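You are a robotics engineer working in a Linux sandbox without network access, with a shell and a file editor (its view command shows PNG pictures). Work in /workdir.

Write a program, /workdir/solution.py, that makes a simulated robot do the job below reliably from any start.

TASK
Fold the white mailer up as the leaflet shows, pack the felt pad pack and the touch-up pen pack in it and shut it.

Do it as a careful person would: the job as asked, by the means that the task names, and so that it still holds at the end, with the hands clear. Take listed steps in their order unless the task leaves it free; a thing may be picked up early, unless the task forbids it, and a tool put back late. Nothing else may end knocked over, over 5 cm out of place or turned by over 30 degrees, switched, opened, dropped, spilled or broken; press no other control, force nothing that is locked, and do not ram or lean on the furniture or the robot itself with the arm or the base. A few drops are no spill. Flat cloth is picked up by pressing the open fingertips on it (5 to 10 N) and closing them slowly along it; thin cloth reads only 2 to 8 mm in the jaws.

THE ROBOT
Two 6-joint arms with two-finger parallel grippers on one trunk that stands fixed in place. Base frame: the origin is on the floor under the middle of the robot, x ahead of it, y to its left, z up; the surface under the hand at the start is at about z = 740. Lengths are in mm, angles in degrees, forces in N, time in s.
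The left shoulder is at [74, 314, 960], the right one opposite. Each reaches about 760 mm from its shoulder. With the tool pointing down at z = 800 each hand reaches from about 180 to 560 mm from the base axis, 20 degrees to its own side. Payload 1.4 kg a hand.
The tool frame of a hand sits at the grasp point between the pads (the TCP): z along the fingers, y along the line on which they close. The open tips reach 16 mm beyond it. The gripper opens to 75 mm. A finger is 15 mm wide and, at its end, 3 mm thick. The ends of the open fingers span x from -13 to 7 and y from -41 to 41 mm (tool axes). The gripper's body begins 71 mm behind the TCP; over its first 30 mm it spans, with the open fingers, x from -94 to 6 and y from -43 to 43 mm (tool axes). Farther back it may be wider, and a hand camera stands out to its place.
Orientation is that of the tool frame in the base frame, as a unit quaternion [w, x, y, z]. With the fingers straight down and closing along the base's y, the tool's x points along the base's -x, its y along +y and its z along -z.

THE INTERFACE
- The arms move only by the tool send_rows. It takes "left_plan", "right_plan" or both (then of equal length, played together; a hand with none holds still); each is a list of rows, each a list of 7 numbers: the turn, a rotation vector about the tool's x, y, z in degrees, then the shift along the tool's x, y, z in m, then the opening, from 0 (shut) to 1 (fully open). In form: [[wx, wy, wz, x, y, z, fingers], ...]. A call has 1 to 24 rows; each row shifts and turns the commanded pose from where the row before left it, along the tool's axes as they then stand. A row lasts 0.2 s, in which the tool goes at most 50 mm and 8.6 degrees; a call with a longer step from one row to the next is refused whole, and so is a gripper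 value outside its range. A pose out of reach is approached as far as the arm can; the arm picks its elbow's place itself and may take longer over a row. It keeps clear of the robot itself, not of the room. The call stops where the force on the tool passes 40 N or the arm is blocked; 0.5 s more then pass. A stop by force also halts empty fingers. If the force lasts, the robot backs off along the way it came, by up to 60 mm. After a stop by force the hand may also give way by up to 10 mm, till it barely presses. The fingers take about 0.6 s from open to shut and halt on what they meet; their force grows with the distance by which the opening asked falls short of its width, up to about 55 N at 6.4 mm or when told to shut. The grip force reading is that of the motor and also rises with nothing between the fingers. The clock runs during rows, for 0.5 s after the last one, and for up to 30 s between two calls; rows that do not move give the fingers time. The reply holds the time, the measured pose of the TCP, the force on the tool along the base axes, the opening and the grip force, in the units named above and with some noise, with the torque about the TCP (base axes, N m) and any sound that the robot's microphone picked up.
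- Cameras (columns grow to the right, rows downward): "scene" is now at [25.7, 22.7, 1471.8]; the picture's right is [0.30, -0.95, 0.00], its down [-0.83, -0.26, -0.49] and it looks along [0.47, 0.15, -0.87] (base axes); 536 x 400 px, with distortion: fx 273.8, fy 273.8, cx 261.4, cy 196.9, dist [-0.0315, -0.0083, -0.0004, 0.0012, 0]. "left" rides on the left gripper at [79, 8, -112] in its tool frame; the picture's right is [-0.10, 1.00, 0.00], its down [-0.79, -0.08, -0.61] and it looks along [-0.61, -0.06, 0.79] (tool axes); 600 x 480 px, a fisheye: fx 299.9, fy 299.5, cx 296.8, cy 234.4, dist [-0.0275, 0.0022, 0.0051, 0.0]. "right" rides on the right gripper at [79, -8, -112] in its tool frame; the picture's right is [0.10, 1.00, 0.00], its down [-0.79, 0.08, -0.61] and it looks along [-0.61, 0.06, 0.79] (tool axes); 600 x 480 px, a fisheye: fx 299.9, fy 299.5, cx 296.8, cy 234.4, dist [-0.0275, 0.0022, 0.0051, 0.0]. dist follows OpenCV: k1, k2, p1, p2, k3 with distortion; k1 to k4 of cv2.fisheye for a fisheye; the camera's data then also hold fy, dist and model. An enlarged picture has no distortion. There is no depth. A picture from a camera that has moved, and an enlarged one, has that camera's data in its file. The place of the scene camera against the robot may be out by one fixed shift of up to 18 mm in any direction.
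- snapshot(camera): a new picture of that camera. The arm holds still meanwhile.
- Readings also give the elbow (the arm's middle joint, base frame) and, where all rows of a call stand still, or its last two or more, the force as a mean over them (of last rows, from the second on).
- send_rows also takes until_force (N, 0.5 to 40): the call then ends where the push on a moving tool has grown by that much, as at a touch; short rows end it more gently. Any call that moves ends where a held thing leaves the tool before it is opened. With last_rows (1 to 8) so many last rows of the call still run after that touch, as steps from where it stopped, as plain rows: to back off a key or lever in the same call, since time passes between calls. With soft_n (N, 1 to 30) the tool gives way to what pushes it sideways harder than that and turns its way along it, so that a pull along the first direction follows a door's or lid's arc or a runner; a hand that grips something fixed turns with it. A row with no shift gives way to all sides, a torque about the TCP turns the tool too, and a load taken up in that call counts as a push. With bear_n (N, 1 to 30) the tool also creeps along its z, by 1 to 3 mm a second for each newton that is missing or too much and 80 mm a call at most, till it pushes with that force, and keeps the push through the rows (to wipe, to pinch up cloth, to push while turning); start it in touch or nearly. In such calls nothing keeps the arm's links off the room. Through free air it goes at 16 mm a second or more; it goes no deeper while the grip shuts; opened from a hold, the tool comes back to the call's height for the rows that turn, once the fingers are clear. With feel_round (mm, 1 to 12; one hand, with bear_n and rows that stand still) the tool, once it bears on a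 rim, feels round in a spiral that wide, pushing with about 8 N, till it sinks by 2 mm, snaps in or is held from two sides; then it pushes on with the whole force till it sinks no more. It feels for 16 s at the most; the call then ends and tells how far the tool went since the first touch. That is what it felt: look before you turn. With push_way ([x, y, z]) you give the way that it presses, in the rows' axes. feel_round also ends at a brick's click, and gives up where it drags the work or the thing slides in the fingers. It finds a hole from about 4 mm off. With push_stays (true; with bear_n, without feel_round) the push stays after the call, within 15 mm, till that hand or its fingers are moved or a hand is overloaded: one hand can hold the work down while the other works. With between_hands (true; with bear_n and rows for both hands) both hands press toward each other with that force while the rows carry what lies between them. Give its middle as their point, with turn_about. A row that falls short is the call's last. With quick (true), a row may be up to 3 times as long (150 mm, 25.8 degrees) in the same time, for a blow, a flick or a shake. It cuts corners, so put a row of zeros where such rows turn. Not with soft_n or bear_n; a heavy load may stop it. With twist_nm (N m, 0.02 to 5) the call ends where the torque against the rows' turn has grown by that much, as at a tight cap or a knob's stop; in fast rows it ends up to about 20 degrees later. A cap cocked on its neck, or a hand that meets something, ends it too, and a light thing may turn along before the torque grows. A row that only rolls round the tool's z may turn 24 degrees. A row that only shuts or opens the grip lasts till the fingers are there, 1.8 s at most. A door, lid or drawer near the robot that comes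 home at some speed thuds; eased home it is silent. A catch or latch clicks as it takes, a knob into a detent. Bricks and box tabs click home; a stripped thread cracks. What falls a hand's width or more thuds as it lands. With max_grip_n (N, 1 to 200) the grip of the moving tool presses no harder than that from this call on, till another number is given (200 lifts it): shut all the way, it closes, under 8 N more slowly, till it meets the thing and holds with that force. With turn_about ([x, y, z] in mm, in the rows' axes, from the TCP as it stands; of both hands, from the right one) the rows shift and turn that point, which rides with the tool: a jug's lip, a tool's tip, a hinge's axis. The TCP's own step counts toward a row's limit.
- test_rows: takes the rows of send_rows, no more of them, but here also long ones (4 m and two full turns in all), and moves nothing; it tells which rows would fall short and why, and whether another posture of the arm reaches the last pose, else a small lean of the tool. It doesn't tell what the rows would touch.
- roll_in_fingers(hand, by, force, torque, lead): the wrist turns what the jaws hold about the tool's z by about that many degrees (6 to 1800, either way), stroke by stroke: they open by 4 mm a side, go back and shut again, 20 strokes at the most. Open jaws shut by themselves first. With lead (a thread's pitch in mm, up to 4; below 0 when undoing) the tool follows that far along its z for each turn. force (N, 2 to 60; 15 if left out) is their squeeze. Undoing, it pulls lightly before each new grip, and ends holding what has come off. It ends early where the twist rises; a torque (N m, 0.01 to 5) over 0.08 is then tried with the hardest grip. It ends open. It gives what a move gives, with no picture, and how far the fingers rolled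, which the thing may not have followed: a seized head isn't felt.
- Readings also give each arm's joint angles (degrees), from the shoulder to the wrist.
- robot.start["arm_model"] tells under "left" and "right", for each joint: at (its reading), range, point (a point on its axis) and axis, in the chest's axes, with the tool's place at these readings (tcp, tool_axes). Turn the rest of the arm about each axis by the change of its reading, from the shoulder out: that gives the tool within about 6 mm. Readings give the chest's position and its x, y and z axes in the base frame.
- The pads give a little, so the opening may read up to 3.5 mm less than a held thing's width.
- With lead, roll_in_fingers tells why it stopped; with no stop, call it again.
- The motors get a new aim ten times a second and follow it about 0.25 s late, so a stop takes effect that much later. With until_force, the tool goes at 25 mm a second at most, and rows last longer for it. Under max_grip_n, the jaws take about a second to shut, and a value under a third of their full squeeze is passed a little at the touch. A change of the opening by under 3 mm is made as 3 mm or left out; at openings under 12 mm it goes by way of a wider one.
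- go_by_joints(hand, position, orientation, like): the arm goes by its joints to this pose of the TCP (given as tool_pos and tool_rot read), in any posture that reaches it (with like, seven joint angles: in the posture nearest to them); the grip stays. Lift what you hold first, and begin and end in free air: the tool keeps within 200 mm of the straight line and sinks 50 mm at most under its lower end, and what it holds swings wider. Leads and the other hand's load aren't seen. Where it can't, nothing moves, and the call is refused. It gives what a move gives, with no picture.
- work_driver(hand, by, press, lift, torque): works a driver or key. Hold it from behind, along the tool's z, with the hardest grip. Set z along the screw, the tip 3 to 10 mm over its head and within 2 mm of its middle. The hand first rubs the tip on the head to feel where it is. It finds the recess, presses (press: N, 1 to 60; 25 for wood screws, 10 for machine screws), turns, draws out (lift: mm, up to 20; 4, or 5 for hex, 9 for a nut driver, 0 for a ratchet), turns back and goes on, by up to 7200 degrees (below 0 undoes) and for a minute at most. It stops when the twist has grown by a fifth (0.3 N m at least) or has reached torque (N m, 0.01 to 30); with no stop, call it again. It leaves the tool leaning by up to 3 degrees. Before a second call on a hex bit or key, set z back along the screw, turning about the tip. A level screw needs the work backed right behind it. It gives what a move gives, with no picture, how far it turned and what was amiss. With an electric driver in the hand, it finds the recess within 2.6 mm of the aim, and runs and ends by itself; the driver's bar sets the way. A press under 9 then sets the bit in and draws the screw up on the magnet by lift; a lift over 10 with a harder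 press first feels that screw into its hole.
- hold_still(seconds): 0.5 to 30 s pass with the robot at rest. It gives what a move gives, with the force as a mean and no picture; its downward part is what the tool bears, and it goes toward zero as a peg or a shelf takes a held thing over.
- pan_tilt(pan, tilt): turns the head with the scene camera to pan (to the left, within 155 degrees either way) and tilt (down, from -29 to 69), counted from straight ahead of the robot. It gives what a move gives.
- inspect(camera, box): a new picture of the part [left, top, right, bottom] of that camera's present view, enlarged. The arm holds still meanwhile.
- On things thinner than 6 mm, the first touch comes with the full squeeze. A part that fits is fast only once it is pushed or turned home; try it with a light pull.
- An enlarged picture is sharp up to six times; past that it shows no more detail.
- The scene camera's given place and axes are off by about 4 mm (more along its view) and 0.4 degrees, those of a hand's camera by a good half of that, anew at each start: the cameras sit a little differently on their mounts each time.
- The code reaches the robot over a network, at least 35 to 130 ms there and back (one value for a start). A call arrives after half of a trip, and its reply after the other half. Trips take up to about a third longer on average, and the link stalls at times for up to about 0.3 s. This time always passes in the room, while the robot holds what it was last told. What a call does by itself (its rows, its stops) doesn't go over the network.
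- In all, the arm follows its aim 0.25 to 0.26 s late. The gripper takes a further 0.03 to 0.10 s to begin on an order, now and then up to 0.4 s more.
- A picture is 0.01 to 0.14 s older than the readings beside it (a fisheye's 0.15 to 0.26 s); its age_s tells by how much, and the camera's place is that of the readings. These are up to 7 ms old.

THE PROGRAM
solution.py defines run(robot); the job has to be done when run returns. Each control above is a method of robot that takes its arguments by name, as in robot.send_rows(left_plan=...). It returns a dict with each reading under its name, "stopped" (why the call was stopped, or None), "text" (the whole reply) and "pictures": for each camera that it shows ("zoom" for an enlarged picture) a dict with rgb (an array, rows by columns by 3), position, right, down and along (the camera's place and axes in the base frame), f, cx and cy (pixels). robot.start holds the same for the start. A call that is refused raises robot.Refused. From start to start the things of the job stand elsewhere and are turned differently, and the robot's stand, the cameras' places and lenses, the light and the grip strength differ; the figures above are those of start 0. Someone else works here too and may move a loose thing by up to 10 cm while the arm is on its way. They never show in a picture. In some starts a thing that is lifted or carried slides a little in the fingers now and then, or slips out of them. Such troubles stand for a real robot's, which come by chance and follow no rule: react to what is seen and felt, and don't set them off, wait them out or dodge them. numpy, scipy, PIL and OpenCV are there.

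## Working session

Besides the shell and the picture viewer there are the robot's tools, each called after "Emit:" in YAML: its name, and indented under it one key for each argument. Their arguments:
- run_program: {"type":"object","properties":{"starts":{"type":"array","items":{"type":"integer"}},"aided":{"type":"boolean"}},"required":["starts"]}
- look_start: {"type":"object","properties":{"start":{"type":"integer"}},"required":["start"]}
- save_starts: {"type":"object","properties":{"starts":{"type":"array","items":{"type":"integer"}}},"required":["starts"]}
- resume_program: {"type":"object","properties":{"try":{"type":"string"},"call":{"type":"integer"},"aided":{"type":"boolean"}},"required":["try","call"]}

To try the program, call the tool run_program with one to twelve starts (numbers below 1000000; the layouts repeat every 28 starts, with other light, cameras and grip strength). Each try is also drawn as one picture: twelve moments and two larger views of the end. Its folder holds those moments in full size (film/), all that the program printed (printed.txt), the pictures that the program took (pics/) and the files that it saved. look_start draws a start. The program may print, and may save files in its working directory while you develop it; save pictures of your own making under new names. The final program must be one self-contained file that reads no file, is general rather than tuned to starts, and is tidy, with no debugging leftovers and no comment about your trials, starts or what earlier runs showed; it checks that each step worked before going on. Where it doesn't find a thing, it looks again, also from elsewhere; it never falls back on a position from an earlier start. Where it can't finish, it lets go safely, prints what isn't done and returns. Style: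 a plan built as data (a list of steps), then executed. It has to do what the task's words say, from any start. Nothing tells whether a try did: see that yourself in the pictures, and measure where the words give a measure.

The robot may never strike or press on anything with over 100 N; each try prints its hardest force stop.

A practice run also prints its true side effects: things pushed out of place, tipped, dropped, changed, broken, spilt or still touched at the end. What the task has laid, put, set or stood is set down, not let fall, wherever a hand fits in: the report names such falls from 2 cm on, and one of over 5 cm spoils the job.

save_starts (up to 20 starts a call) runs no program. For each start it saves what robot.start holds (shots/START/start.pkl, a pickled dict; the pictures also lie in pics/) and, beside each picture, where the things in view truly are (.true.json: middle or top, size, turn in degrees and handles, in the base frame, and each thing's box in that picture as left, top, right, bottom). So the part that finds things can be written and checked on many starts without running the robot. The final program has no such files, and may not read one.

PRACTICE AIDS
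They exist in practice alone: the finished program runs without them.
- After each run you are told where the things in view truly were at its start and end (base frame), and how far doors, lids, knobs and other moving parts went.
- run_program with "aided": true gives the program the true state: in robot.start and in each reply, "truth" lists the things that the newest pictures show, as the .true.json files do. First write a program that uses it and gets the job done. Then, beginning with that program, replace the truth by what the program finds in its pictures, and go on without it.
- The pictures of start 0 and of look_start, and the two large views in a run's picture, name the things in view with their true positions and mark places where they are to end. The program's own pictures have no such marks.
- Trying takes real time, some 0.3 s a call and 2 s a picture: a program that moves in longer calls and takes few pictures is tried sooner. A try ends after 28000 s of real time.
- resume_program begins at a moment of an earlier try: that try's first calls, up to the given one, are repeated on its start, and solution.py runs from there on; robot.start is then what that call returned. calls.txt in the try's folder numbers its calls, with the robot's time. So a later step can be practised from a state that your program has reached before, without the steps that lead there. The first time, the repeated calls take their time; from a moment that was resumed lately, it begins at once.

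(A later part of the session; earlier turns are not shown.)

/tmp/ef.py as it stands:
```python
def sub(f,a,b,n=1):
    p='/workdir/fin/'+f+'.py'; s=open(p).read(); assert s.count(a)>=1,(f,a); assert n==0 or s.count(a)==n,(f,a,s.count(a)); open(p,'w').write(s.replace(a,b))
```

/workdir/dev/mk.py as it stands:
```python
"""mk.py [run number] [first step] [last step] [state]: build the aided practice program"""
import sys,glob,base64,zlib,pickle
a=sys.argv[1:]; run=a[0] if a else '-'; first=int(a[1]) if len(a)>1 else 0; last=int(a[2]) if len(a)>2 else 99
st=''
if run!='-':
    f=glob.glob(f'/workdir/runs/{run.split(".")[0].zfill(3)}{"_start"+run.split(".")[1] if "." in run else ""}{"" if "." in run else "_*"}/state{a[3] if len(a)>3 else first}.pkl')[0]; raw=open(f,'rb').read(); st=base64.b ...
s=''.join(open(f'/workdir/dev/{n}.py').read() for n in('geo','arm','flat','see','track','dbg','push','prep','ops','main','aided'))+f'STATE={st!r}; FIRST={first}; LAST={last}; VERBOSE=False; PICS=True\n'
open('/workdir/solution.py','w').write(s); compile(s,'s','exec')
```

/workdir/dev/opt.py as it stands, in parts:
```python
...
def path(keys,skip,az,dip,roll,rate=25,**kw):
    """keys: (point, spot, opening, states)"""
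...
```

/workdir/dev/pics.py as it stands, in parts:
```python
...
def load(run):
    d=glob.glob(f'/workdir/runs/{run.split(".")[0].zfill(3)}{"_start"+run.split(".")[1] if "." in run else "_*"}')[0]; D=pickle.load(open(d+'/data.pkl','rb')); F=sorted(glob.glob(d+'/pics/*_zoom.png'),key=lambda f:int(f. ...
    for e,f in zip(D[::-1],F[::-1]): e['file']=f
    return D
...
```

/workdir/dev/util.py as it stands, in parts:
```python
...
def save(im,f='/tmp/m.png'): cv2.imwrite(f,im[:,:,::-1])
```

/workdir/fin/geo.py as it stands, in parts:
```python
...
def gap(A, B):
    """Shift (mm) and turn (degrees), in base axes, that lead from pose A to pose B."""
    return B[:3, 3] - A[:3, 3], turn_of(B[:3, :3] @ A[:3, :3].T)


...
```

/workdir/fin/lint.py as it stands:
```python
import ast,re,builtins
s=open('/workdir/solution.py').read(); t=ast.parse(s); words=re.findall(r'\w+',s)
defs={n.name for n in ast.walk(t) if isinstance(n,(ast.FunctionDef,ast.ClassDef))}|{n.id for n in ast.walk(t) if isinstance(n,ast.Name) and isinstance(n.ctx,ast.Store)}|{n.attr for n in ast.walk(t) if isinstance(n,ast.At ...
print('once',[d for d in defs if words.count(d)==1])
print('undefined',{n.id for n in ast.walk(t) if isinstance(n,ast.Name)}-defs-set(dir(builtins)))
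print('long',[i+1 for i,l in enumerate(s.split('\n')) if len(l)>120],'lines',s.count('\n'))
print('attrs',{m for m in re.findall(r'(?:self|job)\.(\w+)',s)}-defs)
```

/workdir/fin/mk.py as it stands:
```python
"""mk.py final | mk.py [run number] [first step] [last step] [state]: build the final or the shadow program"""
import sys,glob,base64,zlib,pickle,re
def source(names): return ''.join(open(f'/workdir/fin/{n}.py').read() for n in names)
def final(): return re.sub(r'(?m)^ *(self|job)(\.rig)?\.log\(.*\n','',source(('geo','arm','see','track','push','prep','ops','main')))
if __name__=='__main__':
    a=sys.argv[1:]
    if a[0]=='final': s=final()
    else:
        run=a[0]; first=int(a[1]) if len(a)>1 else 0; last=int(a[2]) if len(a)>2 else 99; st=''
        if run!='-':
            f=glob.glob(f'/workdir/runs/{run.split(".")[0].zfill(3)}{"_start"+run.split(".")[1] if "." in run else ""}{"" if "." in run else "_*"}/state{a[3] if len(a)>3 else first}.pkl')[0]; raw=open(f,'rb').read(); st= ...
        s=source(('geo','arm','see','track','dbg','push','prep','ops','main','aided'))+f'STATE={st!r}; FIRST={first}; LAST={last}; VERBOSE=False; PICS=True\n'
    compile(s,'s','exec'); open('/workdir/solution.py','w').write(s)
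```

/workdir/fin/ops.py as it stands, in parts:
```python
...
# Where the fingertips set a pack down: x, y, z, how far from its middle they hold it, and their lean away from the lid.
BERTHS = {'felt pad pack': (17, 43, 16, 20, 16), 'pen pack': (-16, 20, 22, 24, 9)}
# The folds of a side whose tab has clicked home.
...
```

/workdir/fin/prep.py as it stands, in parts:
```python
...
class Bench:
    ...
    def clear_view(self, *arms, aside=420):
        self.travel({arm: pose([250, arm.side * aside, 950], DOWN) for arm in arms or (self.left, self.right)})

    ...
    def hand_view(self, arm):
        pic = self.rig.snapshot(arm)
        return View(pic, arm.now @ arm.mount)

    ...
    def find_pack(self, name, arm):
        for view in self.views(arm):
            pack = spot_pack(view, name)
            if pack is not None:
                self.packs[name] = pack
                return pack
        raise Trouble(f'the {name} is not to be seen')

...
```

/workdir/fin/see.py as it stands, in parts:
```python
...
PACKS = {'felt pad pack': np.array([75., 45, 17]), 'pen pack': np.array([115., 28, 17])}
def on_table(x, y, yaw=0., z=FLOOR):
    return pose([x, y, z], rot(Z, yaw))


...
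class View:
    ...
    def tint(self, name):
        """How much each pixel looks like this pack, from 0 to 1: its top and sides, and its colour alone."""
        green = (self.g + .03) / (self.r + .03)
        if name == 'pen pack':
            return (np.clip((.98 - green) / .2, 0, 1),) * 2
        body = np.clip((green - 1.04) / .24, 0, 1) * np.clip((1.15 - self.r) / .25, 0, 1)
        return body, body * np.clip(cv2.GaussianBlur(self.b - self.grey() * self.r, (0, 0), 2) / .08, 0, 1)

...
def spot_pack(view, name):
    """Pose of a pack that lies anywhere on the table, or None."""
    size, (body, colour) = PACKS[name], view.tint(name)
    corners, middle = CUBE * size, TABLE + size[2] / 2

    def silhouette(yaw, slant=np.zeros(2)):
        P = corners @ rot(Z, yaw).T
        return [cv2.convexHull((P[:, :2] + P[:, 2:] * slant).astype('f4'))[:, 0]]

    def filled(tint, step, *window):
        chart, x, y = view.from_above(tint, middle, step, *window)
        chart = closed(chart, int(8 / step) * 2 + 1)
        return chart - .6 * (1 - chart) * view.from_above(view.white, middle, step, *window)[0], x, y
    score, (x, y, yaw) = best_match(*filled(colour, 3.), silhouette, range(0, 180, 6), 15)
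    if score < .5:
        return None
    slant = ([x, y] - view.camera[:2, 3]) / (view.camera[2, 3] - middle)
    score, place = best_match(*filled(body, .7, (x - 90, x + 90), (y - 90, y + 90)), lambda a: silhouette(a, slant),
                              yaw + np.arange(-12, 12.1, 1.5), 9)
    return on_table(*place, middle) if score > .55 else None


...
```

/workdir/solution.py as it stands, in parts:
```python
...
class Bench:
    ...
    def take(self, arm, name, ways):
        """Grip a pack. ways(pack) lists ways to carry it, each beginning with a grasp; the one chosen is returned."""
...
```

```bash
cd /workdir; python - <<'E'
from PIL import Image
a=[Image.open(f'runs/117_start24/pics/{n}.png').convert('RGB') for n in('660_left','662_scene','693_zoom')]
W=sum(i.width for i in a); m=Image.new('RGB',(W,max(i.height for i in a)))
x=0
for i in a: m.paste(i,(x,0)); x+=i.width
m.save('/tmp/m.png'); print(m.size)
E
cat runs/117_start24/pics/660_left.json; cat fin/arm.py
```

```text
(1672, 480)
{"position": [442.7, 375.1, 907.3], "right": [0.9963, -0.0856, -0.0066], "down": [-0.0384, -0.513, 0.8575], "along": [-0.0767, -0.8541, -0.5144], "f": 299.9, "cx": 296.8, "cy": 234.4, "fy": 299.5, "dist": [-0.0275, 0.0022, 0.0051, 0.0], "model": "fisheye", "age_s": 0.207}

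# ---------------------------------------------------------------- the arms
JOINTS = [0, 1, 3, 4, 5, 6]
TIP = 16.0
END = (0, 0, TIP)
OPENING = 75.0
# In the tool frame: marks on the open fingertips, the outermost points of the hand, the wrist and its motor.
TIP_MARKS = np.array([[5.2, -39.4, 14.3], [5.2, 39.4, 14.3]])
HAND = np.array([(x, y, z) for y in (-1, 1) for x, y, z in ((0, 41 * y, 16), (-30, 62 * y, -56), (-94, 50 * y, -60),
                                                            (105, 22 * y, -112), (-44, 30 * y, -195))])
WRIST = (-44, 0, -166)
WRIST_MOTOR = [(-142, 0, -150), (-142, 0, -200)]


def tips_at(point, R, spot=END):
    """The tool's pose in orientation R at which this spot of the hand lies at this point."""
    return pose(point - R @ spot, R)


class Trouble(Exception):
    """A step did not work."""


class Arm:
    """One arm: its joints, what was last commanded, and how its true pose differs from its readings."""
    # Joint offsets, sag per N m, and the shift of the arm's foot: expected values and spreads.
    USUAL = np.array([0, 0, 0, 0, 0, 0, .08, .5, 1, 0, 0, 0])
    SPREAD = np.array([1.5, 2.5, 3, 4, 3, 3, .1, .3, .7, 9, 9, 7])
    STIFFNESS = np.array([4, 6, 3.7, .3, .28, .15])  # N m per degree

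    def __init__(self, name, start):
        model = start['arm_model'][name]
        self.name, self.side = name, 1 if name == 'left' else -1
        self.chest = pose(start['chest position'])
        self.zero, self.range, self.points, self.axes = (
            np.array(model[key], float)[JOINTS] for key in ('at', 'range', 'point', 'axis'))
        self.axes = unit(self.axes)
        self.home = pose(model['tcp'], Rotation.from_matrix(np.array(model['tool_axes']).T).as_matrix())
        self.errors = self.USUAL.copy()
        self.sightings = []
        self.read(start)
        self.local_q, self.local = self.q, np.zeros(6)
        self.mount = inv(self.reading) @ camera_pose(start['pictures'][name])
        self.grip, self.astray = self.width, False
        self.let_be()

    def let_be(self):
        """Take the present readings as what is commanded."""
        self.command, self.goal_q, self.push = self.reading, self.q, np.zeros(3)

    def read(self, reply):
        w, *xyz = reply[self.name + '_tool_rot']
        self.reading = pose(reply[self.name + '_tool_pos'], Rotation.from_quat([*xyz, w]).as_matrix())
        self.q = np.array(reply[self.name + '_joint angles'], float)[JOINTS]
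        self.width = reply[self.name + '_gripper_width']

    def chain(self, q):
        """Tool pose, and each joint's axis and point, at the joint angles q."""
        T, axes, points = self.chest, [], []
        for angle, point, axis in zip(q - self.zero, self.points, self.axes):
            axes.append(T[:3, :3] @ axis)
            points.append(at(T, point))
            T = T @ hinge(point, axis, angle)
        return T @ self.home, np.array(axes), np.array(points)

    def true_chain(self, q, errors=None):
        """The same as they truly stand, with the joints' offsets and their sag under the arm's weight."""
        near = np.exp(-np.sum(((q - self.local_q) / [25, 25, 40, 40, 40, 70]) ** 2)) if errors is None else 0
        errors = self.errors if errors is None else errors
        T, axes, points = self.chain(q)
        centres = np.r_[(points[1:4] + points[2:5]) / 2, points[5:], [at(T, [-44, 0, -85])]]
        weights = np.array([11.8, 8.8, 4.4, 3.9, 6.9])
        q = q + errors[:6]
        for j in (1, 2, 3):
            lever = weights[j - 1:] @ (centres[j - 1:] - points[j]) / 1000
            q[j] += errors[5 + j] * (lever[0] * axes[j, 1] - lever[1] * axes[j, 0])
        T, axes, points = self.chain(q)
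        return nudge(pose(errors[9:]) @ T, self.local * near), axes, points + errors[9:]

    def truly(self, q, reading, errors=None):
        """The true pose of the tool that goes with these readings."""
        return self.true_chain(q, errors)[0] @ inv(self.chain(q)[0]) @ reading

    @property
    def now(self):
        return self.truly(self.q, self.reading)

    @property
    def goal(self):
        return self.true_chain(self.goal_q)[0]

    def give(self, q, push):
        """How far the soft joints must be commanded beyond q for the fingertips to exert this force."""
        T, axes, points = self.chain(q)
        return np.cross(axes, at(T, [0, 0, TIP]) - points) @ push / 1000 / self.STIFFNESS

    def solve(self, T, q):
        """Joint readings near q that put the tool truly at T, and by how much (mm and degrees) they miss it.
        At the end of its reach the hand leans, rather than that the fingertips fall short."""
        low, high = self.range[:, 0] + [2, 2, 24, 2, 8, 2], self.range[:, 1] - 2
        for _ in range(25):
            here, axes, points = self.true_chain(q)
            d, w = at(T, END) - at(here, END), gap(here, T)[1]
            J, free = np.r_[np.radians(np.cross(axes, at(here, END) - points)).T, axes.T * .5], np.ones(6, bool)
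            for _ in range(2):
                step = np.linalg.solve((J * free).T @ (J * free) + .005 * np.eye(6), (J * free).T @ np.r_[d, w * .5])
                free &= np.where(step < 0, q > low, q < high)
            if np.abs(step).max() < .01:
                break
            q = np.clip(q + step * min(1, 20 / np.abs(step).max()), low, high)
        return q, np.linalg.norm(np.r_[d, w])

    def postures(self, poses):
        """Joint readings that take the tool through these poses, as far as they are within reach."""
        q, miss = self.solve(poses[0], np.array([10., 40, 100, 0, 80, 0]))
        if miss > .5:
            q = np.r_[q[:5], -.8 * q[5]]
        for T in poses:
            q, miss = self.solve(T, q)
            if miss > .5:
                return
            yield q

    def margin(self, q):
        """Degrees to the nearest stop of a joint, or to a stretched elbow."""
        return (np.abs(self.range - q[:, None]).min(1) - [0, 0, 15, 0, 0, 0]).min()

    def learn(self, camera, weight=1.0):
        """Take in where the hand's camera truly stood at the present readings."""
        self.sightings.append((self.q, self.reading, camera @ inv(self.mount), weight))

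        def misfit(x):
            rows = [(x - self.USUAL) / self.SPREAD]
            for q, reading, seen, w in self.sightings:
                d, t = gap(self.truly(q, reading, x), seen)
                rows.append(np.r_[d / .9, t / .3] * w)
            return np.concatenate(rows)
        self.errors = least_squares(misfit, self.errors, x_scale=self.SPREAD, loss='soft_l1', f_scale=2,
                                    max_nfev=6).x
        self.local_q = self.q
        self.local = .8 * np.concatenate(gap(self.truly(self.q, self.reading, self.errors), self.sightings[-1][2]))


class Rig:
    """Both arms, moved along waypoints given as true poses."""

    def __init__(self, robot):
        self.robot = robot
        self.arms = {name: Arm(name, robot.start) for name in HANDS}
        self.left, self.right = self.arms['left'], self.arms['right']
        self.reply, self.heard = robot.start, set()

    def call(self, control, **arguments):
        self.reply = getattr(self.robot, control)(**arguments)
        self.heard.update(re.findall(r'\w+', self.reply.get('heard', '')))
        if 'left_tool_pos' in self.reply:
            for arm in self.arms.values():
                arm.read(self.reply)
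        return self.reply

    def move(self, paths, speed=20.0, spin=6.0, rest=0, **options):
        """paths: for each moving arm a list of waypoints. A waypoint is a pose, an opening in mm, a force in N
        (as a list) that the fingertips are to exert, a tuple of these, or None. Tells why it stopped, if it did."""
        track = {arm: [(arm.goal, arm.grip, arm.push)] for arm in paths}
        for k in range(max(map(len, paths.values()))):
            ends, n = {}, 1
            for arm, path in paths.items():
                T, grip, push = before = track[arm][-1]
                item = path[k] if k < len(path) else None
                for part in item if isinstance(item, tuple) else (item,):
                    if isinstance(part, np.ndarray):
                        T = part
                    elif isinstance(part, list):
                        push = np.array(part, float)
                    elif isinstance(part, (int, float)):
                        grip = part
                ends[arm] = T, grip, push
                d, w = gap(before[0], T)
                n = max(n, np.linalg.norm(d) / speed, np.linalg.norm(w) / spin, abs(grip - before[1]) / 25,
                        np.linalg.norm(push - before[2]) / 5)
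            n = int(np.ceil(n - 1e-3))
            for arm in paths:
                (A, a, f), (B, b, g) = track[arm][-1], ends[arm]
                track[arm] += [(blend(A, B, t), a + (b - a) * t, f + (g - f) * t) for t in np.arange(1, n + 1) / n]
        plans = {}
        for arm, steps in track.items():
            q, plans[arm] = arm.goal_q, []
            for T, grip, push in steps[1:] + steps[-1:] * rest:
                q, miss = arm.solve(T, q)
                if miss > 16:
                    raise Trouble(f'the {arm.name} arm does not reach {T[:3, 3].round()}')
                plans[arm].append((q, grip, push))
        return self.play(plans, **options)

    def travel(self, routes, **options):
        """Go through free air by the joints, which never runs into their stops.
        routes: for each moving arm a list of joint readings."""
        plans = {}
        for arm, route in routes.items():
            corners = np.array([arm.goal_q, *route])
            rows = np.r_[0, np.abs(np.diff(corners, axis=0) / [3, 3, 3.5, 5, 5, 6]).max(1).cumsum()]
            plans[arm] = corners, rows
        n = int(max(rows[-1] for _, rows in plans.values())) + 1
        stopped = self.play({arm: [(np.array(along(rows[-1] * k / n, rows, *corners.T)), arm.grip, np.zeros(3))
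                                   for k in range(1, n + 1)] for arm, (corners, rows) in plans.items()}, **options)
        for arm in routes:
            self.anchor(arm)
        return stopped

    def settle(self):
        """Wait till the arms are at rest."""
        for _ in range(4):
            before = {arm: arm.q for arm in self.arms.values()}
            if all(np.abs(arm.goal_q - q).max() < 1.5 for arm, q in before.items()):
                return
            self.call('hold_still', seconds=.6)
            if all(np.abs(arm.q - q).max() < .15 for arm, q in before.items()):
                return

    def dwell(self, seconds):
        self.call('hold_still', seconds=min(seconds, 30))

    def snapshot(self, arm):
        self.settle()
        return self.call('snapshot', camera=arm.name)['pictures'][arm.name]

    def play(self, plans, carrying=False, **options):
        """Send lists of (joint readings, opening, force), one row each. Tells why it stopped, if it did."""
        while any(plans.values()):
            rows = {}
            for arm, plan in plans.items():
                rows[arm.name + '_plan'] = []
                for arm.goal_q, arm.grip, arm.push in plan[:24]:
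                    T = arm.chain(arm.goal_q + arm.give(arm.goal_q, arm.push))[0]
                    d, w = gap(arm.command, T)
                    T = blend(arm.command, T, 1 / max(1, np.linalg.norm(d) / 49, np.linalg.norm(w) / 8.5))
                    step, arm.command = inv(arm.command) @ T, T
                    row = [*turn_of(step[:3, :3]), *step[:3, 3] / 1000, np.clip(arm.grip / OPENING, 0, 1)]
                    rows[arm.name + '_plan'].append([float(v) for v in row])
            aims = {arm: arm.command for arm in self.arms.values()}
            reply, done = self.call('send_rows', **rows, **options), 24
            stopped = reply['stopped']
            for arm in self.arms.values():
                short = next((reply[key] for key in reply if key.startswith(arm.name + ' hand out of reach')), None)
                if reply['stopped'] or short:
                    arm.let_be()
                    arm.astray = True
                if short and np.linalg.norm(gap(arm.reading, aims[arm])[0]) > 20:
                    stopped = short
            if stopped:
                if carrying or 'left the tool' not in stopped:
                    return stopped
                done = min(int(re.search(r'row (\d+)', stopped).group(1)), min(map(len, plans.values())) - 1)
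            plans = {arm: plan[done:] for arm, plan in plans.items()}
        return None

    def anchor(self, arm):
        """After a stop or a row that fell short the commanded pose is not known exactly; in free air, name it anew."""
        if arm.astray:
            x, y, z, w = Rotation.from_matrix(arm.command[:3, :3]).as_quat()
            self.call('go_by_joints', hand=arm.name, position=arm.command[:3, 3].tolist(), orientation=[w, x, y, z],
                      like=np.insert(arm.q, 2, 0).tolist())
            arm.astray = False
```

View /tmp/m.png

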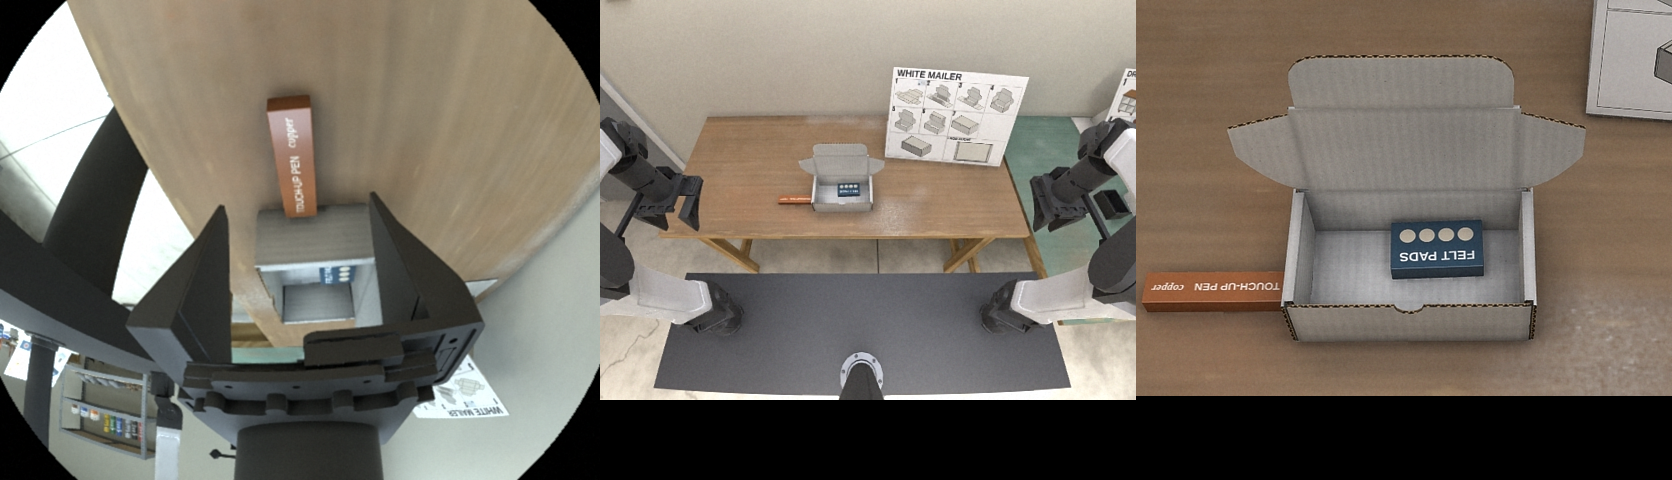

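```bash
cd /workdir/fin; cat > t.py <<'E'
import mk,json,glob,sys,numpy as np
from PIL import Image
src=mk.final()
src=src.replace("    if score < .5:\n        return None\n    slant","    print('  coarse %.2f'%score,x,y,yaw)\n    slant").replace("    return on_table(*place, middle) if score > .55 else None","    print('  fine %.2f'%score,place); return None")
g={}; exec(src,g)
def view(f):
    p=json.load(open(f[:-3]+'json')); p['rgb']=np.array(Image.open(f).convert('RGB')); return g['View'](p,g['camera_pose'](p))
for n in('660_left','665_left','699_left'):
    v=view(f'/workdir/runs/117_start24/pics/{n}.png'); print(n,v.wood); g['spot_pack'](v,'pen pack')
t=v.tint('pen pack')[0]
Image.fromarray(np.hstack([v.pic['rgb'],np.dstack([t*255,v.white*255,t*0]).astype('u1')])).save('/tmp/m.png')
for y in range(100,220,12): print(y,v.pic['rgb'][y,285+(y-100)//12],round(t[y,285+(y-100)//12],2),round(v.white[y,285+(y-100)//12],2))
E
OMP_NUM_THREADS=1 python t.py
```

```text
660_left [140.73454  121.69506   98.924515]
  coarse 0.45 427.0 175.0 90
  fine 0.43 (np.float64(425.89999999999856), np.float64(166.20000000000033), np.float64(90.0))
665_left [143.10742 123.9405  100.74331]
  coarse 0.46 427.0 175.0 90
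  fine 0.44 (np.float64(425.89999999999856), np.float64(166.20000000000033), np.float64(90.0))
699_left [124.307175 107.541824  87.25362 ]
  coarse 0.44 427.0 172.0 90
  fine 0.42 (np.float64(425.89999999999856), np.float64(163.20000000000033), np.float64(90.0))
100 [70 42 23] 1.0 0.0
112 [168 152 153] 0.0 1.0
124 [167 156 155] 0.0 1.0
136 [158 138 134] 0.0 0.69
148 [145 115 104] 0.28 0.0
160 [139 106  90] 0.48 0.0
172 [138 100  79] 0.69 0.0
184 [139  96  70] 0.85 0.0
196 [132  91  64] 0.9 0.0
208 [118  81  51] 0.93 0.0
```

View /tmp/m.png

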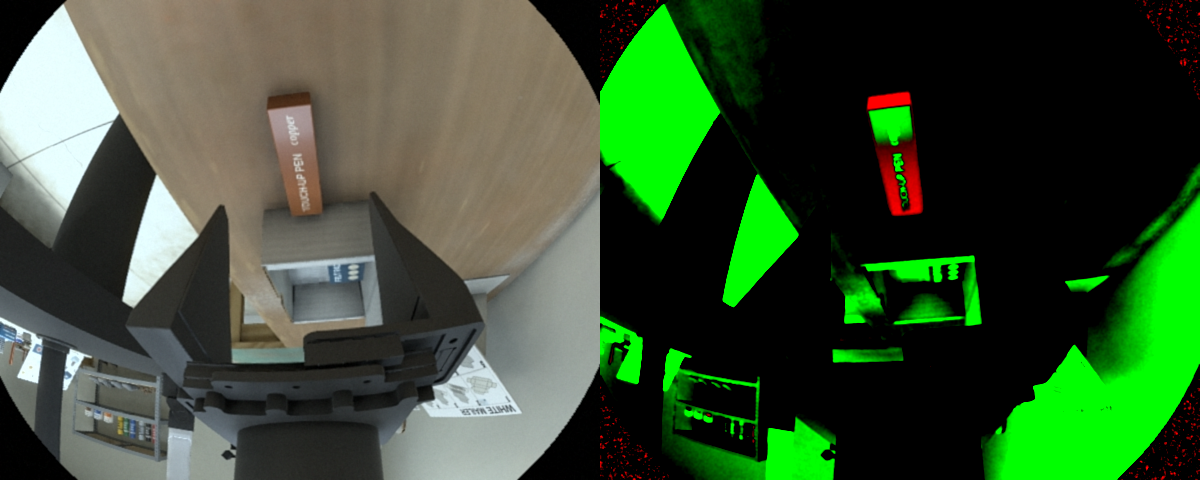

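```bash
cd /workdir; grep -l "left the tool\|slipped" runs/*/printed.txt 2>/dev/null | while read f; do echo "$f: $(grep -h 'left the tool\|slipped' $f | cut -c1-110 | head -3 | tr '\n' '|')"; done | tail -20; echo; grep -h " seen \[" runs/*/log.txt | sed 's/.*seen \[//; s/\].*//' | awk '{n++; a+=$1*$1; b+=$2*$2; c+=$3*$3; d=sqrt($1*$1+$2*$2); if(d>5) print} END{print n, sqrt(a/n), sqrt(b/n), sqrt(c/n)}' | tail -20; grep -B6 -A3 "trouble.*\(slipped\|left the tool\)" runs/*/log.txt | cut -c1-170 | tail -60
```

```text
runs/054_start6/printed.txt:     259 {'stopped in row 4 (left hand)': 'the held thing left the tool; the commanded pose is now the measured|stopped: stopped in row 4 (left hand): the held thing left the tool; the commanded pose is now the measured on|TROUBLE stopped in row 4 (left hand): the held thing left the tool; the commanded pose is now the measured one|
runs/055_start6/printed.txt:     259 {'stopped in row 4 (left hand)': 'the held thing left the tool; the commanded pose is now the measured|
runs/083_start1/printed.txt: lay the felt pad pack aside: stopped in row 9 (right hand): the held thing left the tool; the commanded pose i|
runs/083_start4/printed.txt: lay the pen pack aside: stopped in row 7 (left hand): the held thing left the tool; the commanded pose is now |
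runs/106_start39/printed.txt: pack the pen pack: stopped in row 10 (left hand): the held thing left the tool; the commanded pose is now the |
runs/117_start24/printed.txt: pack the pen pack: stopped in row 12 (left hand): the held thing left the tool; the commanded pose is now the |

 4.6 -2.1  0. 
-5.8  0.7  0. 
 0.9 -5.1 -1.5
 9.   0.7 -1.5
 8.3  0.7 -1.5
-6.   0.  -1.5
-3.7 -3.9 -1.5
-5.3 -4.4  1.5
 6.4 -1.2  0. 
-4.9 -1.4  0. 
 1.8 -5.1 -1.5
113 2.56144 2.34828 1.05596
runs/083_start1/log.txt-== lay the felt pad pack aside try 0 (2) call 31
runs/083_start1/log.txt-  felt pad pack [ 509.7 -277. ] 134
runs/083_start1/log.txt-  felt pad pack [ 509.7 -277. ] 134
runs/083_start1/log.txt-  36 seen [1.6 0.  0. ]: @542,71,741 y232 t0 | r[305 207  76]w75
runs/083_start1/log.txt-  38 gripped:  | r[305 209   8]w44
runs/083_start1/log.txt-    39 {} stopped in row 9 (right hand): the held thing left the tool; the commanded pose is now the measured one
runs/083_start1/log.txt:  39 trouble stopped in row 9 (right hand): the held thing left the tool; the commanded pose is now the measured one:  | r[390 202  22]w27
runs/083_start1/log.txt-== lay the felt pad pack aside try 1 (2) call 39
runs/083_start1/log.txt-  felt pad pack [ 470.  -318.1] 130
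runs/083_start1/log.txt-  felt pad pack [ 470.  -318.1] 130
--
runs/083_start4/log.txt-== lay the pen pack aside try 0 (3) call 31
runs/083_start4/log.txt-  pen pack [476.7 333.6] 170
runs/083_start4/log.txt-  pen pack [476.7 333.6] 170
runs/083_start4/log.txt-  36 seen [ 3.9 -1.4  0. ]: @335,17,741 y114 t0 | l[ 242 -269   76]w75
runs/083_start4/log.txt-  38 gripped:  | l[ 237 -272    6]w28
runs/083_start4/log.txt-    39 {} stopped in row 7 (left hand): the held thing left the tool; the commanded pose is now the measured one
runs/083_start4/log.txt:  39 trouble stopped in row 7 (left hand): the held thing left the tool; the commanded pose is now the measured one:  | l[ 293 -261   19]w8
runs/083_start4/log.txt-== lay the pen pack aside try 1 (3) call 39
runs/083_start4/log.txt-  pen pack [461. 353.] 170
runs/083_start4/log.txt-  pen pack [461. 353.] 170
--
runs/106_start39/log.txt-== pack the pen pack try 0 (23) call 410
runs/106_start39/log.txt-  pen pack [414.6 470.2] 62
runs/106_start39/log.txt-  415 seen [-2.3  1.4  0. ]:  | l[-41 389  77]w75
runs/106_start39/log.txt-  417 still [0.2 2.5]:  | l[-44 391  34]w75
runs/106_start39/log.txt-  419 gripped:  | l[-44 391   8]w27
runs/106_start39/log.txt-    420 {} stopped in row 10 (left hand): the held thing left the tool; the commanded pose is now the measured one
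runs/106_start39/log.txt:  421 trouble stopped in row 10 (left hand): the held thing left the tool; the commanded pose is now the measured one:  | l[-33 352  25]w15
runs/106_start39/log.txt-  428 look [449.6  61. ] 0.9 q0.92 
runs/106_start39/log.txt-== pack the pen pack try 1 (23) call 428
runs/106_start39/log.txt-  431 fel [  3. -59.]..[49. 14.]:  | 
```

```bash
cd /workdir; python - <<'E'
import sys; sys.path.insert(0,'/tmp')
from ef import sub
sub('prep',"""        pack, width = self.find_pack(name, arm), PACKS[name][1]
        for _ in range(6):""","""        pack, width, confirmed = self.find_pack(name, arm), PACKS[name][1], None
        for _ in range(6):""")
sub('prep',"""                seen = spot_pack(self.hand_view(arm), name)
            if seen is None:
                self.clear_view(arm)
                pack = self.find_pack(name, arm)
                continue
""","""                seen = spot_pack(self.hand_view(arm), name)
                if seen is None and confirmed:
                    # Glare can hide a pack from the hand's camera; the head's has seen it here twice.
                    seen = pack
            if seen is None:
                self.clear_view(arm)
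                before, pack = pack, self.find_pack(name, arm)
                confirmed = np.linalg.norm(gap(before, pack)[0]) < 6
                continue
""")
sub('prep',"self.find_pack(name, arm), PACKS[name][1], None","self.find_pack(name, arm), PACKS[name][1], False")
E
cat fin/ends.py; python fin/ends.py 117; python fin/mk.py - 0
```

```text
"""ends.py run: for each try the packed tray and the last close-up"""
import sys,glob,cv2,numpy as np,re
cols=[]
for d in sorted(glob.glob(f'/workdir/runs/{sys.argv[1]}_start*'),key=lambda d:int(d.split('start')[-1])):
    z=sorted(glob.glob(d+'/pics/*_zoom.png'),key=lambda f:int(re.search(r'(\d+)_zoom',f).group(1)))
    def score(f):
        im=cv2.imread(f).astype(float); b,g,r=np.moveaxis(im,-1,0); h,w=b.shape; m=np.zeros((h,w),bool); m[h//5:-h//8,w//4:-w//4]=1
        return min(((r>1.75*g)&(r>90)&m).sum(),((b>1.1*r)&(g>1.1*r)&m).sum())
    best=max(z[-22:],key=score)
    ims=[cv2.resize(cv2.imread(f),(320,240),interpolation=cv2.INTER_AREA) for f in(best,z[-1])]
    cv2.putText(ims[0],d.split('_')[-1],(4,16),0,.55,(0,0,255),2); cols.append(np.vstack(ims))
while len(cols)>4 and len(cols)%4: cols.append(cols[0]*0)
cv2.imwrite('/tmp/m.png',np.vstack([np.hstack(cols[i:i+4]) for i in range(0,len(cols),4)]))
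```

View /tmp/m.png

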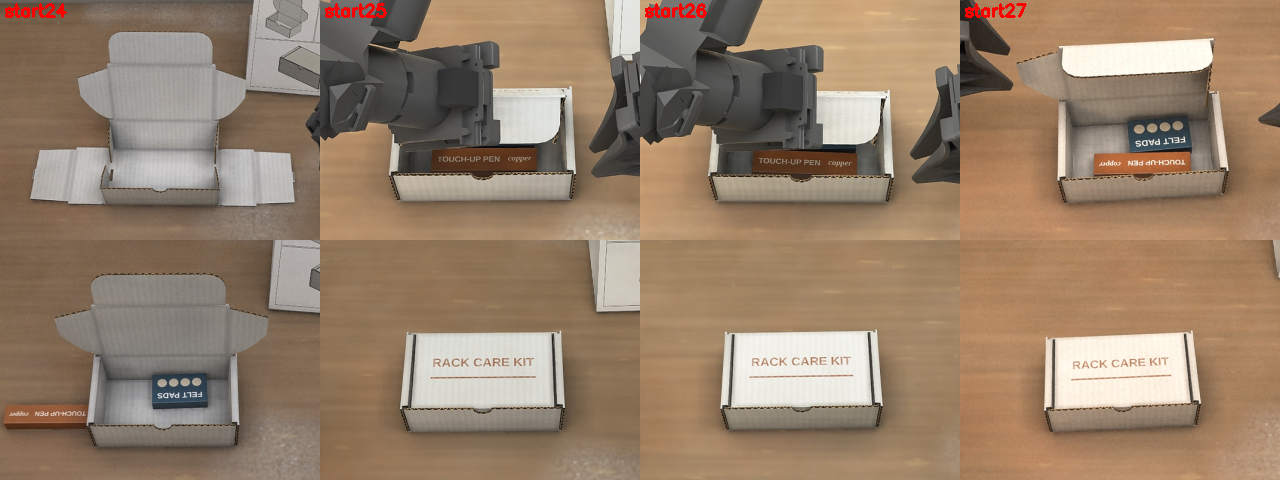

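```bash
cd /workdir; python - <<'E'
import sys; sys.path.insert(0,'/tmp')
from ef import sub
sub('ops',"(174 if arm is self.right else 178)","(166 if arm is self.right else 178)")
E
python fin/mk.py - 0
```

```text
(no output)
```

Emit:
run_program:
  starts: [24,74]
  aided: true

```text
start 24: the program ran to its end; ended at 1341 s after 648 calls; force stops 0; side effects: none; picture: runs/118_start24/film.png
truly, at the start (base frame, mm): white mailer middle [487.0, 108.0, 741.0], turned -111.0 degrees; felt pad pack middle [411.0, -199.0, 748.0], turned 58.0 degrees; white mailer inside top [490.0, 107.0, 743.0], turned -111.0 degrees; touch-up pen pack middle [675.0, 315.0, 748.0], turned 159.0 degrees; white mailer right front ear middle [373.0, 31.0, 741.0], turned to -0.0 degrees (shut 90.0, open 0.0); white mailer right inner wall middle [421.0, -66.0, 741.0], turned to -0.0 degrees (shut 90.0, open 0.0); white mailer right wall top middle [432.0, -37.0, 741.0], turned to -0.0 degrees (shut 90.0, open 0.0); white mailer right outer wall middle [444.0, -6.0, 741.0], turned to -0.0 degrees (shut 90.0, open 0.0); white mailer front wall middle [412.0, 137.0, 741.0], turned to 0.0 degrees (shut 90.0, open 0.0); white mailer right back ear middle [521.0, -25.0, 741.0], turned to 0.0 degrees (shut 90.0, open 0.0); white mailer back wall middle [562.0, 80.0, 741.0], turned to -0.0 degrees (shut 90.0, open 0.0); white mailer left front ear middle [452.0, 241.0, 741.0], turned to -0.0 degrees (shut 90.0, open 0.0); white mailer right lid wing middle [600.0, -44.0, 741.0], turned to 0.0 degrees (shut 90.0, open 0.0); white mailer left outer wall middle [530.0, 223.0, 741.0], turned to -0.0 degrees (shut 90.0, open 0.0); white mailer lid middle [636.0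, 52.0, 741.0], turned to -0.0 degrees (shut 90.0, open 0.0); white mailer left wall top middle [541.0, 253.0, 741.0], turned to -0.0 degrees (shut 90.0, open 0.0)
truly, at the end (base frame, mm): white mailer middle [437.0, 51.0, 741.0], turned -91.0 degrees; touch-up pen pack middle [424.0, 50.0, 751.0], turned 88.0 degrees; white mailer left wall top middle [438.0, 141.0, 800.0], turned to 80.3 degrees (shut 90.0, open 0.0); white mailer right wall top middle [435.0, -40.0, 800.0], turned to 82.7 degrees (shut 90.0, open 0.0); white mailer left front ear middle [408.0, 141.0, 769.0], turned to 89.5 degrees (shut 90.0, open 0.0); white mailer left outer wall middle [438.0, 144.0, 771.0], turned to 89.6 degrees (shut 90.0, open 0.0); white mailer right outer wall middle [435.0, -43.0, 771.0], turned to 89.6 degrees (shut 90.0, open 0.0); white mailer left inner wall middle [438.0, 137.0, 772.0], turned to 98.9 degrees (shut 90.0, open 0.0); white mailer right inner wall middle [435.0, -36.0, 772.0], turned to 96.5 degrees (shut 90.0, open 0.0); white mailer left lid wing middle [439.0, 131.0, 776.0], turned to 94.2 degrees (shut 90.0, open 0.0); white mailer right lid wing middle [437.0, -29.0, 776.0], turned to 96.0 degrees (shut 90.0, open 0.0); white mailer right back ear middle [464.0, -40.0, 769.0], turned to 89.5 degrees (shut 90.0, open 0.0); white mailer lid middle [437.0, 51.0, 797.0], turned to 91.5 degrees (shut 90.0, open 0.0); white mailer front wall middle [385.0, 51.0, 770.0], turned to 89.3 degrees (shut 90.0, open 0.0); white mailer tuck flap middle [388.0, 51.0, 769.0], turned to 88.1 degrees (shut 90.0, open 0.0); white mailer back wall middle [487.0, 50.0, 771.0], turned to 91.2 degrees (shut 90.0, open 0.0)
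truly, parts that move: white mailer right front ear turns from 90 (shut) to 0 (open) degrees: -0 at the start, -26 to 172 on the way, 89.5 at the end; white mailer right inner wall turns from 90 (shut) to 0 (open) degrees: -0 at the start, -0.3 to 110.8 on the way, 96.5 at the end; white mailer right wall top turns from 90 (shut) to 0 (open) degrees: -0 at the start, -0.4 to 98.8 on the way, 82.7 at the end; white mailer right outer wall turns from 90 (shut) to 0 (open) degrees: -0 at the start, -0.3 to 90.6 on the way, 89.6 at the end; white mailer front wall turns from 90 (shut) to 0 (open) degrees: 0 at the start, 0 to 145.6 on the way, 89.3 at the end; white mailer right back ear turns from 90 (shut) to 0 (open) degrees: 0 at the start, -27.8 to 172 on the way, 89.5 at the end; white mailer back wall turns from 90 (shut) to 0 (open) degrees: -0 at the start, -0 to 148.1 on the way, 91.2 at the end; white mailer left front ear turns from 90 (shut) to 0 (open) degrees: -0 at the start, -26 to 172 on the way, 89.5 at the end
end call 648 looks off: 1 back=91 front=89 lid=92 rfe=90 rbe=90 lbe=90 ro=90 rw=96 lw=94 tuck=91 rt=83 lo=90 ri=96 li=99 lfe=90 lt=80

start 74: the program ran to its end; ended at 1455 s after 716 calls; force stops 0; side effects: none; picture: runs/118_start74/film.png
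truly, at the start (base frame, mm): white mailer middle [557.0, 145.0, 741.0], turned 127.0 degrees; felt pad pack middle [430.0, -202.0, 748.0], turned 133.0 degrees; white mailer inside top [553.0, 142.0, 743.0], turned 127.0 degrees; touch-up pen pack middle [663.0, 418.0, 748.0], turned -54.0 degrees; white mailer tuck flap middle [370.0, 2.0, 741.0], turned to -0.0 degrees (shut 90.0, open 0.0); white mailer lid middle [430.0, 48.0, 741.0], turned to -0.0 degrees (shut 90.0, open 0.0); white mailer right lid wing middle [367.0, 130.0, 741.0], turned to 0.0 degrees (shut 90.0, open 0.0); white mailer left lid wing middle [492.0, -34.0, 741.0], turned to 0.0 degrees (shut 90.0, open 0.0); white mailer back wall middle [493.0, 96.0, 741.0], turned to -0.0 degrees (shut 90.0, open 0.0); white mailer right back ear middle [425.0, 186.0, 741.0], turned to 0.0 degrees (shut 90.0, open 0.0); white mailer left back ear middle [562.0, 8.0, 741.0], turned to 0.0 degrees (shut 90.0, open 0.0); white mailer right inner wall middle [443.0, 293.0, 741.0], turned to -0.0 degrees (shut 90.0, open 0.0); white mailer right outer wall middle [482.0, 242.0, 741.0], turned to -0.0 degrees (shut 90.0, open 0.0); white mailer right wall top middle [462.0, 268.0, 741.0], turned to -0.0 degrees (shut 90.0, open 0.0); white mailer left outer wall middle [631.0, 48.0, 741.0], turned to -0.0 degrees (shut 90.0, open 0.0); white mailer left wall top middle [651.0, 22.0, 741.0], turned to -0.0 degrees (shut 90.0, open 0.0)
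truly, at the end (base frame, mm): white mailer middle [438.0, 56.0, 741.0], turned -88.0 degrees; touch-up pen pack middle [426.0, 56.0, 751.0], turned -91.0 degrees; white mailer left wall top middle [436.0, 146.0, 800.0], turned to 81.1 degrees (shut 90.0, open 0.0); white mailer right wall top middle [441.0, -34.0, 800.0], turned to 81.0 degrees (shut 90.0, open 0.0); white mailer left outer wall middle [436.0, 150.0, 771.0], turned to 89.6 degrees (shut 90.0, open 0.0); white mailer right outer wall middle [441.0, -37.0, 771.0], turned to 89.6 degrees (shut 90.0, open 0.0); white mailer left inner wall middle [436.0, 142.0, 772.0], turned to 98.1 degrees (shut 90.0, open 0.0); white mailer left lid wing middle [437.0, 136.0, 776.0], turned to 96.9 degrees (shut 90.0, open 0.0); white mailer right inner wall middle [441.0, -30.0, 772.0], turned to 98.2 degrees (shut 90.0, open 0.0); white mailer right lid wing middle [442.0, -24.0, 776.0], turned to 95.4 degrees (shut 90.0, open 0.0); white mailer right back ear middle [469.0, -33.0, 769.0], turned to 89.5 degrees (shut 90.0, open 0.0); white mailer lid middle [439.0, 56.0, 797.0], turned to 91.4 degrees (shut 90.0, open 0.0); white mailer front wall middle [387.0, 55.0, 770.0], turned to 89.2 degrees (shut 90.0, open 0.0); white mailer tuck flap middle [390.0, 55.0, 769.0], turned to 88.2 degrees (shut 90.0, open 0.0); white mailer back wall middle [489.0, 58.0, 771.0], turned to 91.3 degrees (shut 90.0, open 0.0); mailer leaflet middle [743.0, -274.0, 873.0], turned -102.0 degrees
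truly, parts that move: white mailer tuck flap turns from 90 (shut) to 0 (open) degrees: -0 at the start, -0 to 149.1 on the way, 88.2 at the end; white mailer lid turns from 90 (shut) to 0 (open) degrees: -0 at the start, -3.4 to 91.4 on the way, 91.4 at the end; white mailer right lid wing turns from 90 (shut) to 0 (open) degrees: 0 at the start, 0 to 162.9 on the way, 95.4 at the end; white mailer left lid wing turns from 90 (shut) to 0 (open) degrees: 0 at the start, -15.5 to 166.2 on the way, 96.9 at the end; white mailer back wall turns from 90 (shut) to 0 (open) degrees: -0 at the start, -0 to 148.1 on the way, 91.3 at the end; white mailer right back ear turns from 90 (shut) to 0 (open) degrees: 0 at the start, -27.8 to 172 on the way, 89.5 at the end; white mailer left back ear turns from 90 (shut) to 0 (open) degrees: 0 at the start, -27.8 to 172 on the way, 89.5 at the end; white mailer right inner wall turns from 90 (shut) to 0 (open) degrees: -0 at the start, -0 to 110.3 on the way, 98.2 at the end
slide the mailer between the hands: the left arm finds no free way
again 4
end call 716 looks off: 2 back=91 lid=91 lbe=90 rbe=90 lw=97 rw=95 tuck=91 lo=90 ro=90 ri=98 rt=81 front=89 rfe=89 li=98 lfe=89 lt=81
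```

```bash
cd /workdir; cat fin/ex.py; grep -c "== " runs/118_start24/log.txt runs/118_start74/log.txt; grep -h "try [1-9]\|trouble\|OFF" runs/118_start24/log.txt runs/118_start74/log.txt | cut -c1-170; grep -c stroke runs/118_start*/log.txt; grep -A22 "pack the pen pack try 0" runs/118_start24/log.txt | cut -c1-150
```

```text
"""ex.py run.start step last 'code': shadow build that takes the calibration from another try and re-reads the arms"""
import sys,subprocess
subprocess.run([sys.executable,'/workdir/fin/mk.py',*sys.argv[1:4]])
s=open('/workdir/solution.py').read()
s=s.replace("    JOB=job\n","    JOB=job\n    for a in job.rig.arms.values(): a.read(robot.start); a.let_be()\n    "+sys.argv[4]+"\n")
open('/workdir/solution.py','w').write(s)
runs/118_start24/log.txt:29
runs/118_start74/log.txt:30
  303 look [448.5  57.8] -1.7 q0.87 front=60 back=40 OFF [ 0.4  0.1 -0. ] front=104
  306 trouble the left arm finds no free way:  | l[ 141 -131   57]w0 r[  30 -222   61]w0
== slide the mailer between the hands try 1 (4) call 312
  697 look [450.1  58.5] 1.2 q0.77 lid=58 tuck=130 OFF [-1.4 -1.1 -0.6] lid=50 lid=50
  699 look [453.   57.6] 1.5 q0.77 lid=85 tuck=119 OFF [-1.6 -1.7 -0.2] lid=71 lid=71
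runs/118_start24/log.txt:12
runs/118_start74/log.txt:15
== pack the pen pack try 0 (25) call 544
  pen pack [413.7 466.3] 0
  550 seen [ 0.  -1.4  0. ]:  | l[-71 410  75]w74
  553 still [ 1.7 -0.9]:  | l[-71 410  31]w74
  555 gripped:  | l[-72 410   4]w27
  559 in:  | l[-20  20  38]w27
  561 set: @439,50,741 | l[-16  19  22]w27
  566 look [443.2  53.4] -0.2 q0.83 
  567 {'pen pack', 'felt pad pack'}: lfe=90 @435,51,741 y0 | l[-20 214 119]w35
== fold the tuck in try 0 (26) call 567
  570 hold: back=90 lbe=90 @434,49,742 | l[51 60 83]w2
  571 look [441.9  51.2] -0.2 q0.83 
  583 tuck: tuck=141 @432,49,742 y-1 t1 | r[ 27 -20 130]w0
  585 look [441.8  50.7] -1.0 q0.83 lw=3 rw=2 tuck=76
== fold the right wing in try 0 (27) call 585
  595 wing: rw=164 tuck=73 @435,50,742 y0 t0 | r[ 41 -48 101]w0
  596 back: rw=96 | r[ 19 -96  99]w0
  598 look [442.9  51.8] -0.2 q0.81 lw=3 rw=95 tuck=77
== fold the left wing in try 0 (28) call 598
  601 look [442.7  51.2] -0.3 q0.82 lw=2 tuck=77
  603 hold: front=90 rbe=90 rfe=90 @436,49,741 | r[-51 -51  53]w2
  604 look [444.2  51.3] 0.0 q0.86 tuck=77
  614 wing: lbe=89 lw=161 lid=-3 rbe=89 @440,47,741 y-2 | l[46 45 98]w0
```

```bash
cd /workdir; python fin/ex.py 118.24 25 26 "job.step=25; job.box=on_table(447,62); job.loose={}; job.look()"
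```

```text
118_start24 call 544
```

Emit:
resume_program:
  try: "117_start24"
  call: 606
  aided: true

```text
start 24: the program ran to its end; ended at 1327 s after 120 calls; force stops 0; side effects: none; picture: runs/119_start24/film.png
truly, at the start (base frame, mm): white mailer middle [487.0, 108.0, 741.0], turned -111.0 degrees; felt pad pack middle [411.0, -199.0, 748.0], turned 58.0 degrees; white mailer inside top [490.0, 107.0, 743.0], turned -111.0 degrees; touch-up pen pack middle [675.0, 315.0, 748.0], turned 159.0 degrees; white mailer right front ear middle [373.0, 31.0, 741.0], turned to -0.0 degrees (shut 90.0, open 0.0); white mailer right inner wall middle [421.0, -66.0, 741.0], turned to -0.0 degrees (shut 90.0, open 0.0); white mailer right wall top middle [432.0, -37.0, 741.0], turned to -0.0 degrees (shut 90.0, open 0.0); white mailer right outer wall middle [444.0, -6.0, 741.0], turned to -0.0 degrees (shut 90.0, open 0.0); white mailer front wall middle [412.0, 137.0, 741.0], turned to 0.0 degrees (shut 90.0, open 0.0); white mailer right back ear middle [521.0, -25.0, 741.0], turned to 0.0 degrees (shut 90.0, open 0.0); white mailer back wall middle [562.0, 80.0, 741.0], turned to -0.0 degrees (shut 90.0, open 0.0); white mailer left front ear middle [452.0, 241.0, 741.0], turned to -0.0 degrees (shut 90.0, open 0.0); white mailer right lid wing middle [600.0, -44.0, 741.0], turned to 0.0 degrees (shut 90.0, open 0.0); white mailer left outer wall middle [530.0, 223.0, 741.0], turned to -0.0 degrees (shut 90.0, open 0.0); white mailer lid middle [636.0, 52.0, 741.0], turned to -0.0 degrees (shut 90.0, open 0.0); white mailer left wall top middle [541.0, 253.0, 741.0], turned to -0.0 degrees (shut 90.0, open 0.0)
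truly, at the end (base frame, mm): white mailer middle [441.0, 59.0, 741.0], turned -90.0 degrees; felt pad pack middle [468.0, 41.0, 751.0], turned 92.0 degrees; white mailer inside top [445.0, 59.0, 743.0], turned -90.0 degrees; touch-up pen pack middle [430.0, 217.0, 748.0], turned 90.0 degrees; white mailer left lid wing middle [494.0, 162.0, 850.0], turned to -1.0 degrees (shut 90.0, open 0.0); white mailer left wall top middle [441.0, 149.0, 800.0], turned to 81.2 degrees (shut 90.0, open 0.0); white mailer left front ear middle [412.0, 149.0, 769.0], turned to 89.4 degrees (shut 90.0, open 0.0); white mailer left outer wall middle [441.0, 152.0, 771.0], turned to 89.6 degrees (shut 90.0, open 0.0); white mailer left inner wall middle [441.0, 145.0, 772.0], turned to 98.0 degrees (shut 90.0, open 0.0); white mailer front wall middle [390.0, 59.0, 770.0], turned to 89.2 degrees (shut 90.0, open 0.0); white mailer lid middle [494.0, 59.0, 849.0], turned to -0.2 degrees (shut 90.0, open 0.0); white mailer tuck flap middle [495.0, 59.0, 925.0], turned to -0.0 degrees (shut 90.0, open 0.0); white mailer back wall middle [493.0, 59.0, 771.0], turned to 89.4 degrees (shut 90.0, open 0.0); white mailer right wall top middle [442.0, -31.0, 800.0], turned to 84.5 degrees (shut 90.0, open 0.0); white mailer right inner wall middle [442.0, -28.0, 772.0], turned to 94.7 degrees (shut 90.0, open 0.0); white mailer right front ear middle [412.0, -31.0, 769.0], turned to 89.5 degrees (shut 90.0, open 0.0)
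truly, parts that move: white mailer right front ear turns from 90 (shut) to 0 (open) degrees: -0 at the start, -24.4 to 172 on the way, 89.5 at the end; white mailer right inner wall turns from 90 (shut) to 0 (open) degrees: -0 at the start, -0 to 111.3 on the way, 94.7 at the end; white mailer right wall top turns from 90 (shut) to 0 (open) degrees: -0 at the start, -0.5 to 85.9 on the way, 84.5 at the end; white mailer right outer wall turns from 90 (shut) to 0 (open) degrees: -0 at the start, -0.1 to 90.6 on the way, 89.5 at the end; white mailer front wall turns from 90 (shut) to 0 (open) degrees: 0 at the start, 0 to 145.1 on the way, 89.2 at the end; white mailer right back ear turns from 90 (shut) to 0 (open) degrees: 0 at the start, -24.1 to 172 on the way, 89.4 at the end; white mailer back wall turns from 90 (shut) to 0 (open) degrees: -0 at the start, -0 to 146.4 on the way, 89.4 at the end; white mailer left front ear turns from 90 (shut) to 0 (open) degrees: -0 at the start, -24.4 to 168 on the way, 89.4 at the end
pack the pen pack: the fingers missed the pen pack
again 25
pack the pen pack: the fingers missed the pen pack
again 25
pack the pen pack: the fingers missed the pen pack
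again 25
pack the pen pack: the fingers missed the pen pack
again 25
pack the pen pack: the fingers missed the pen pack
again 25
pack the pen pack: the fingers missed the pen pack
NOT DONE 25 pack the pen pack
end call 664 looks off: 0 back=89 front=89 rfe=90 rbe=89 lbe=89 ro=90 rt=84 lo=90 ri=95 li=98 lfe=89 lt=81
```

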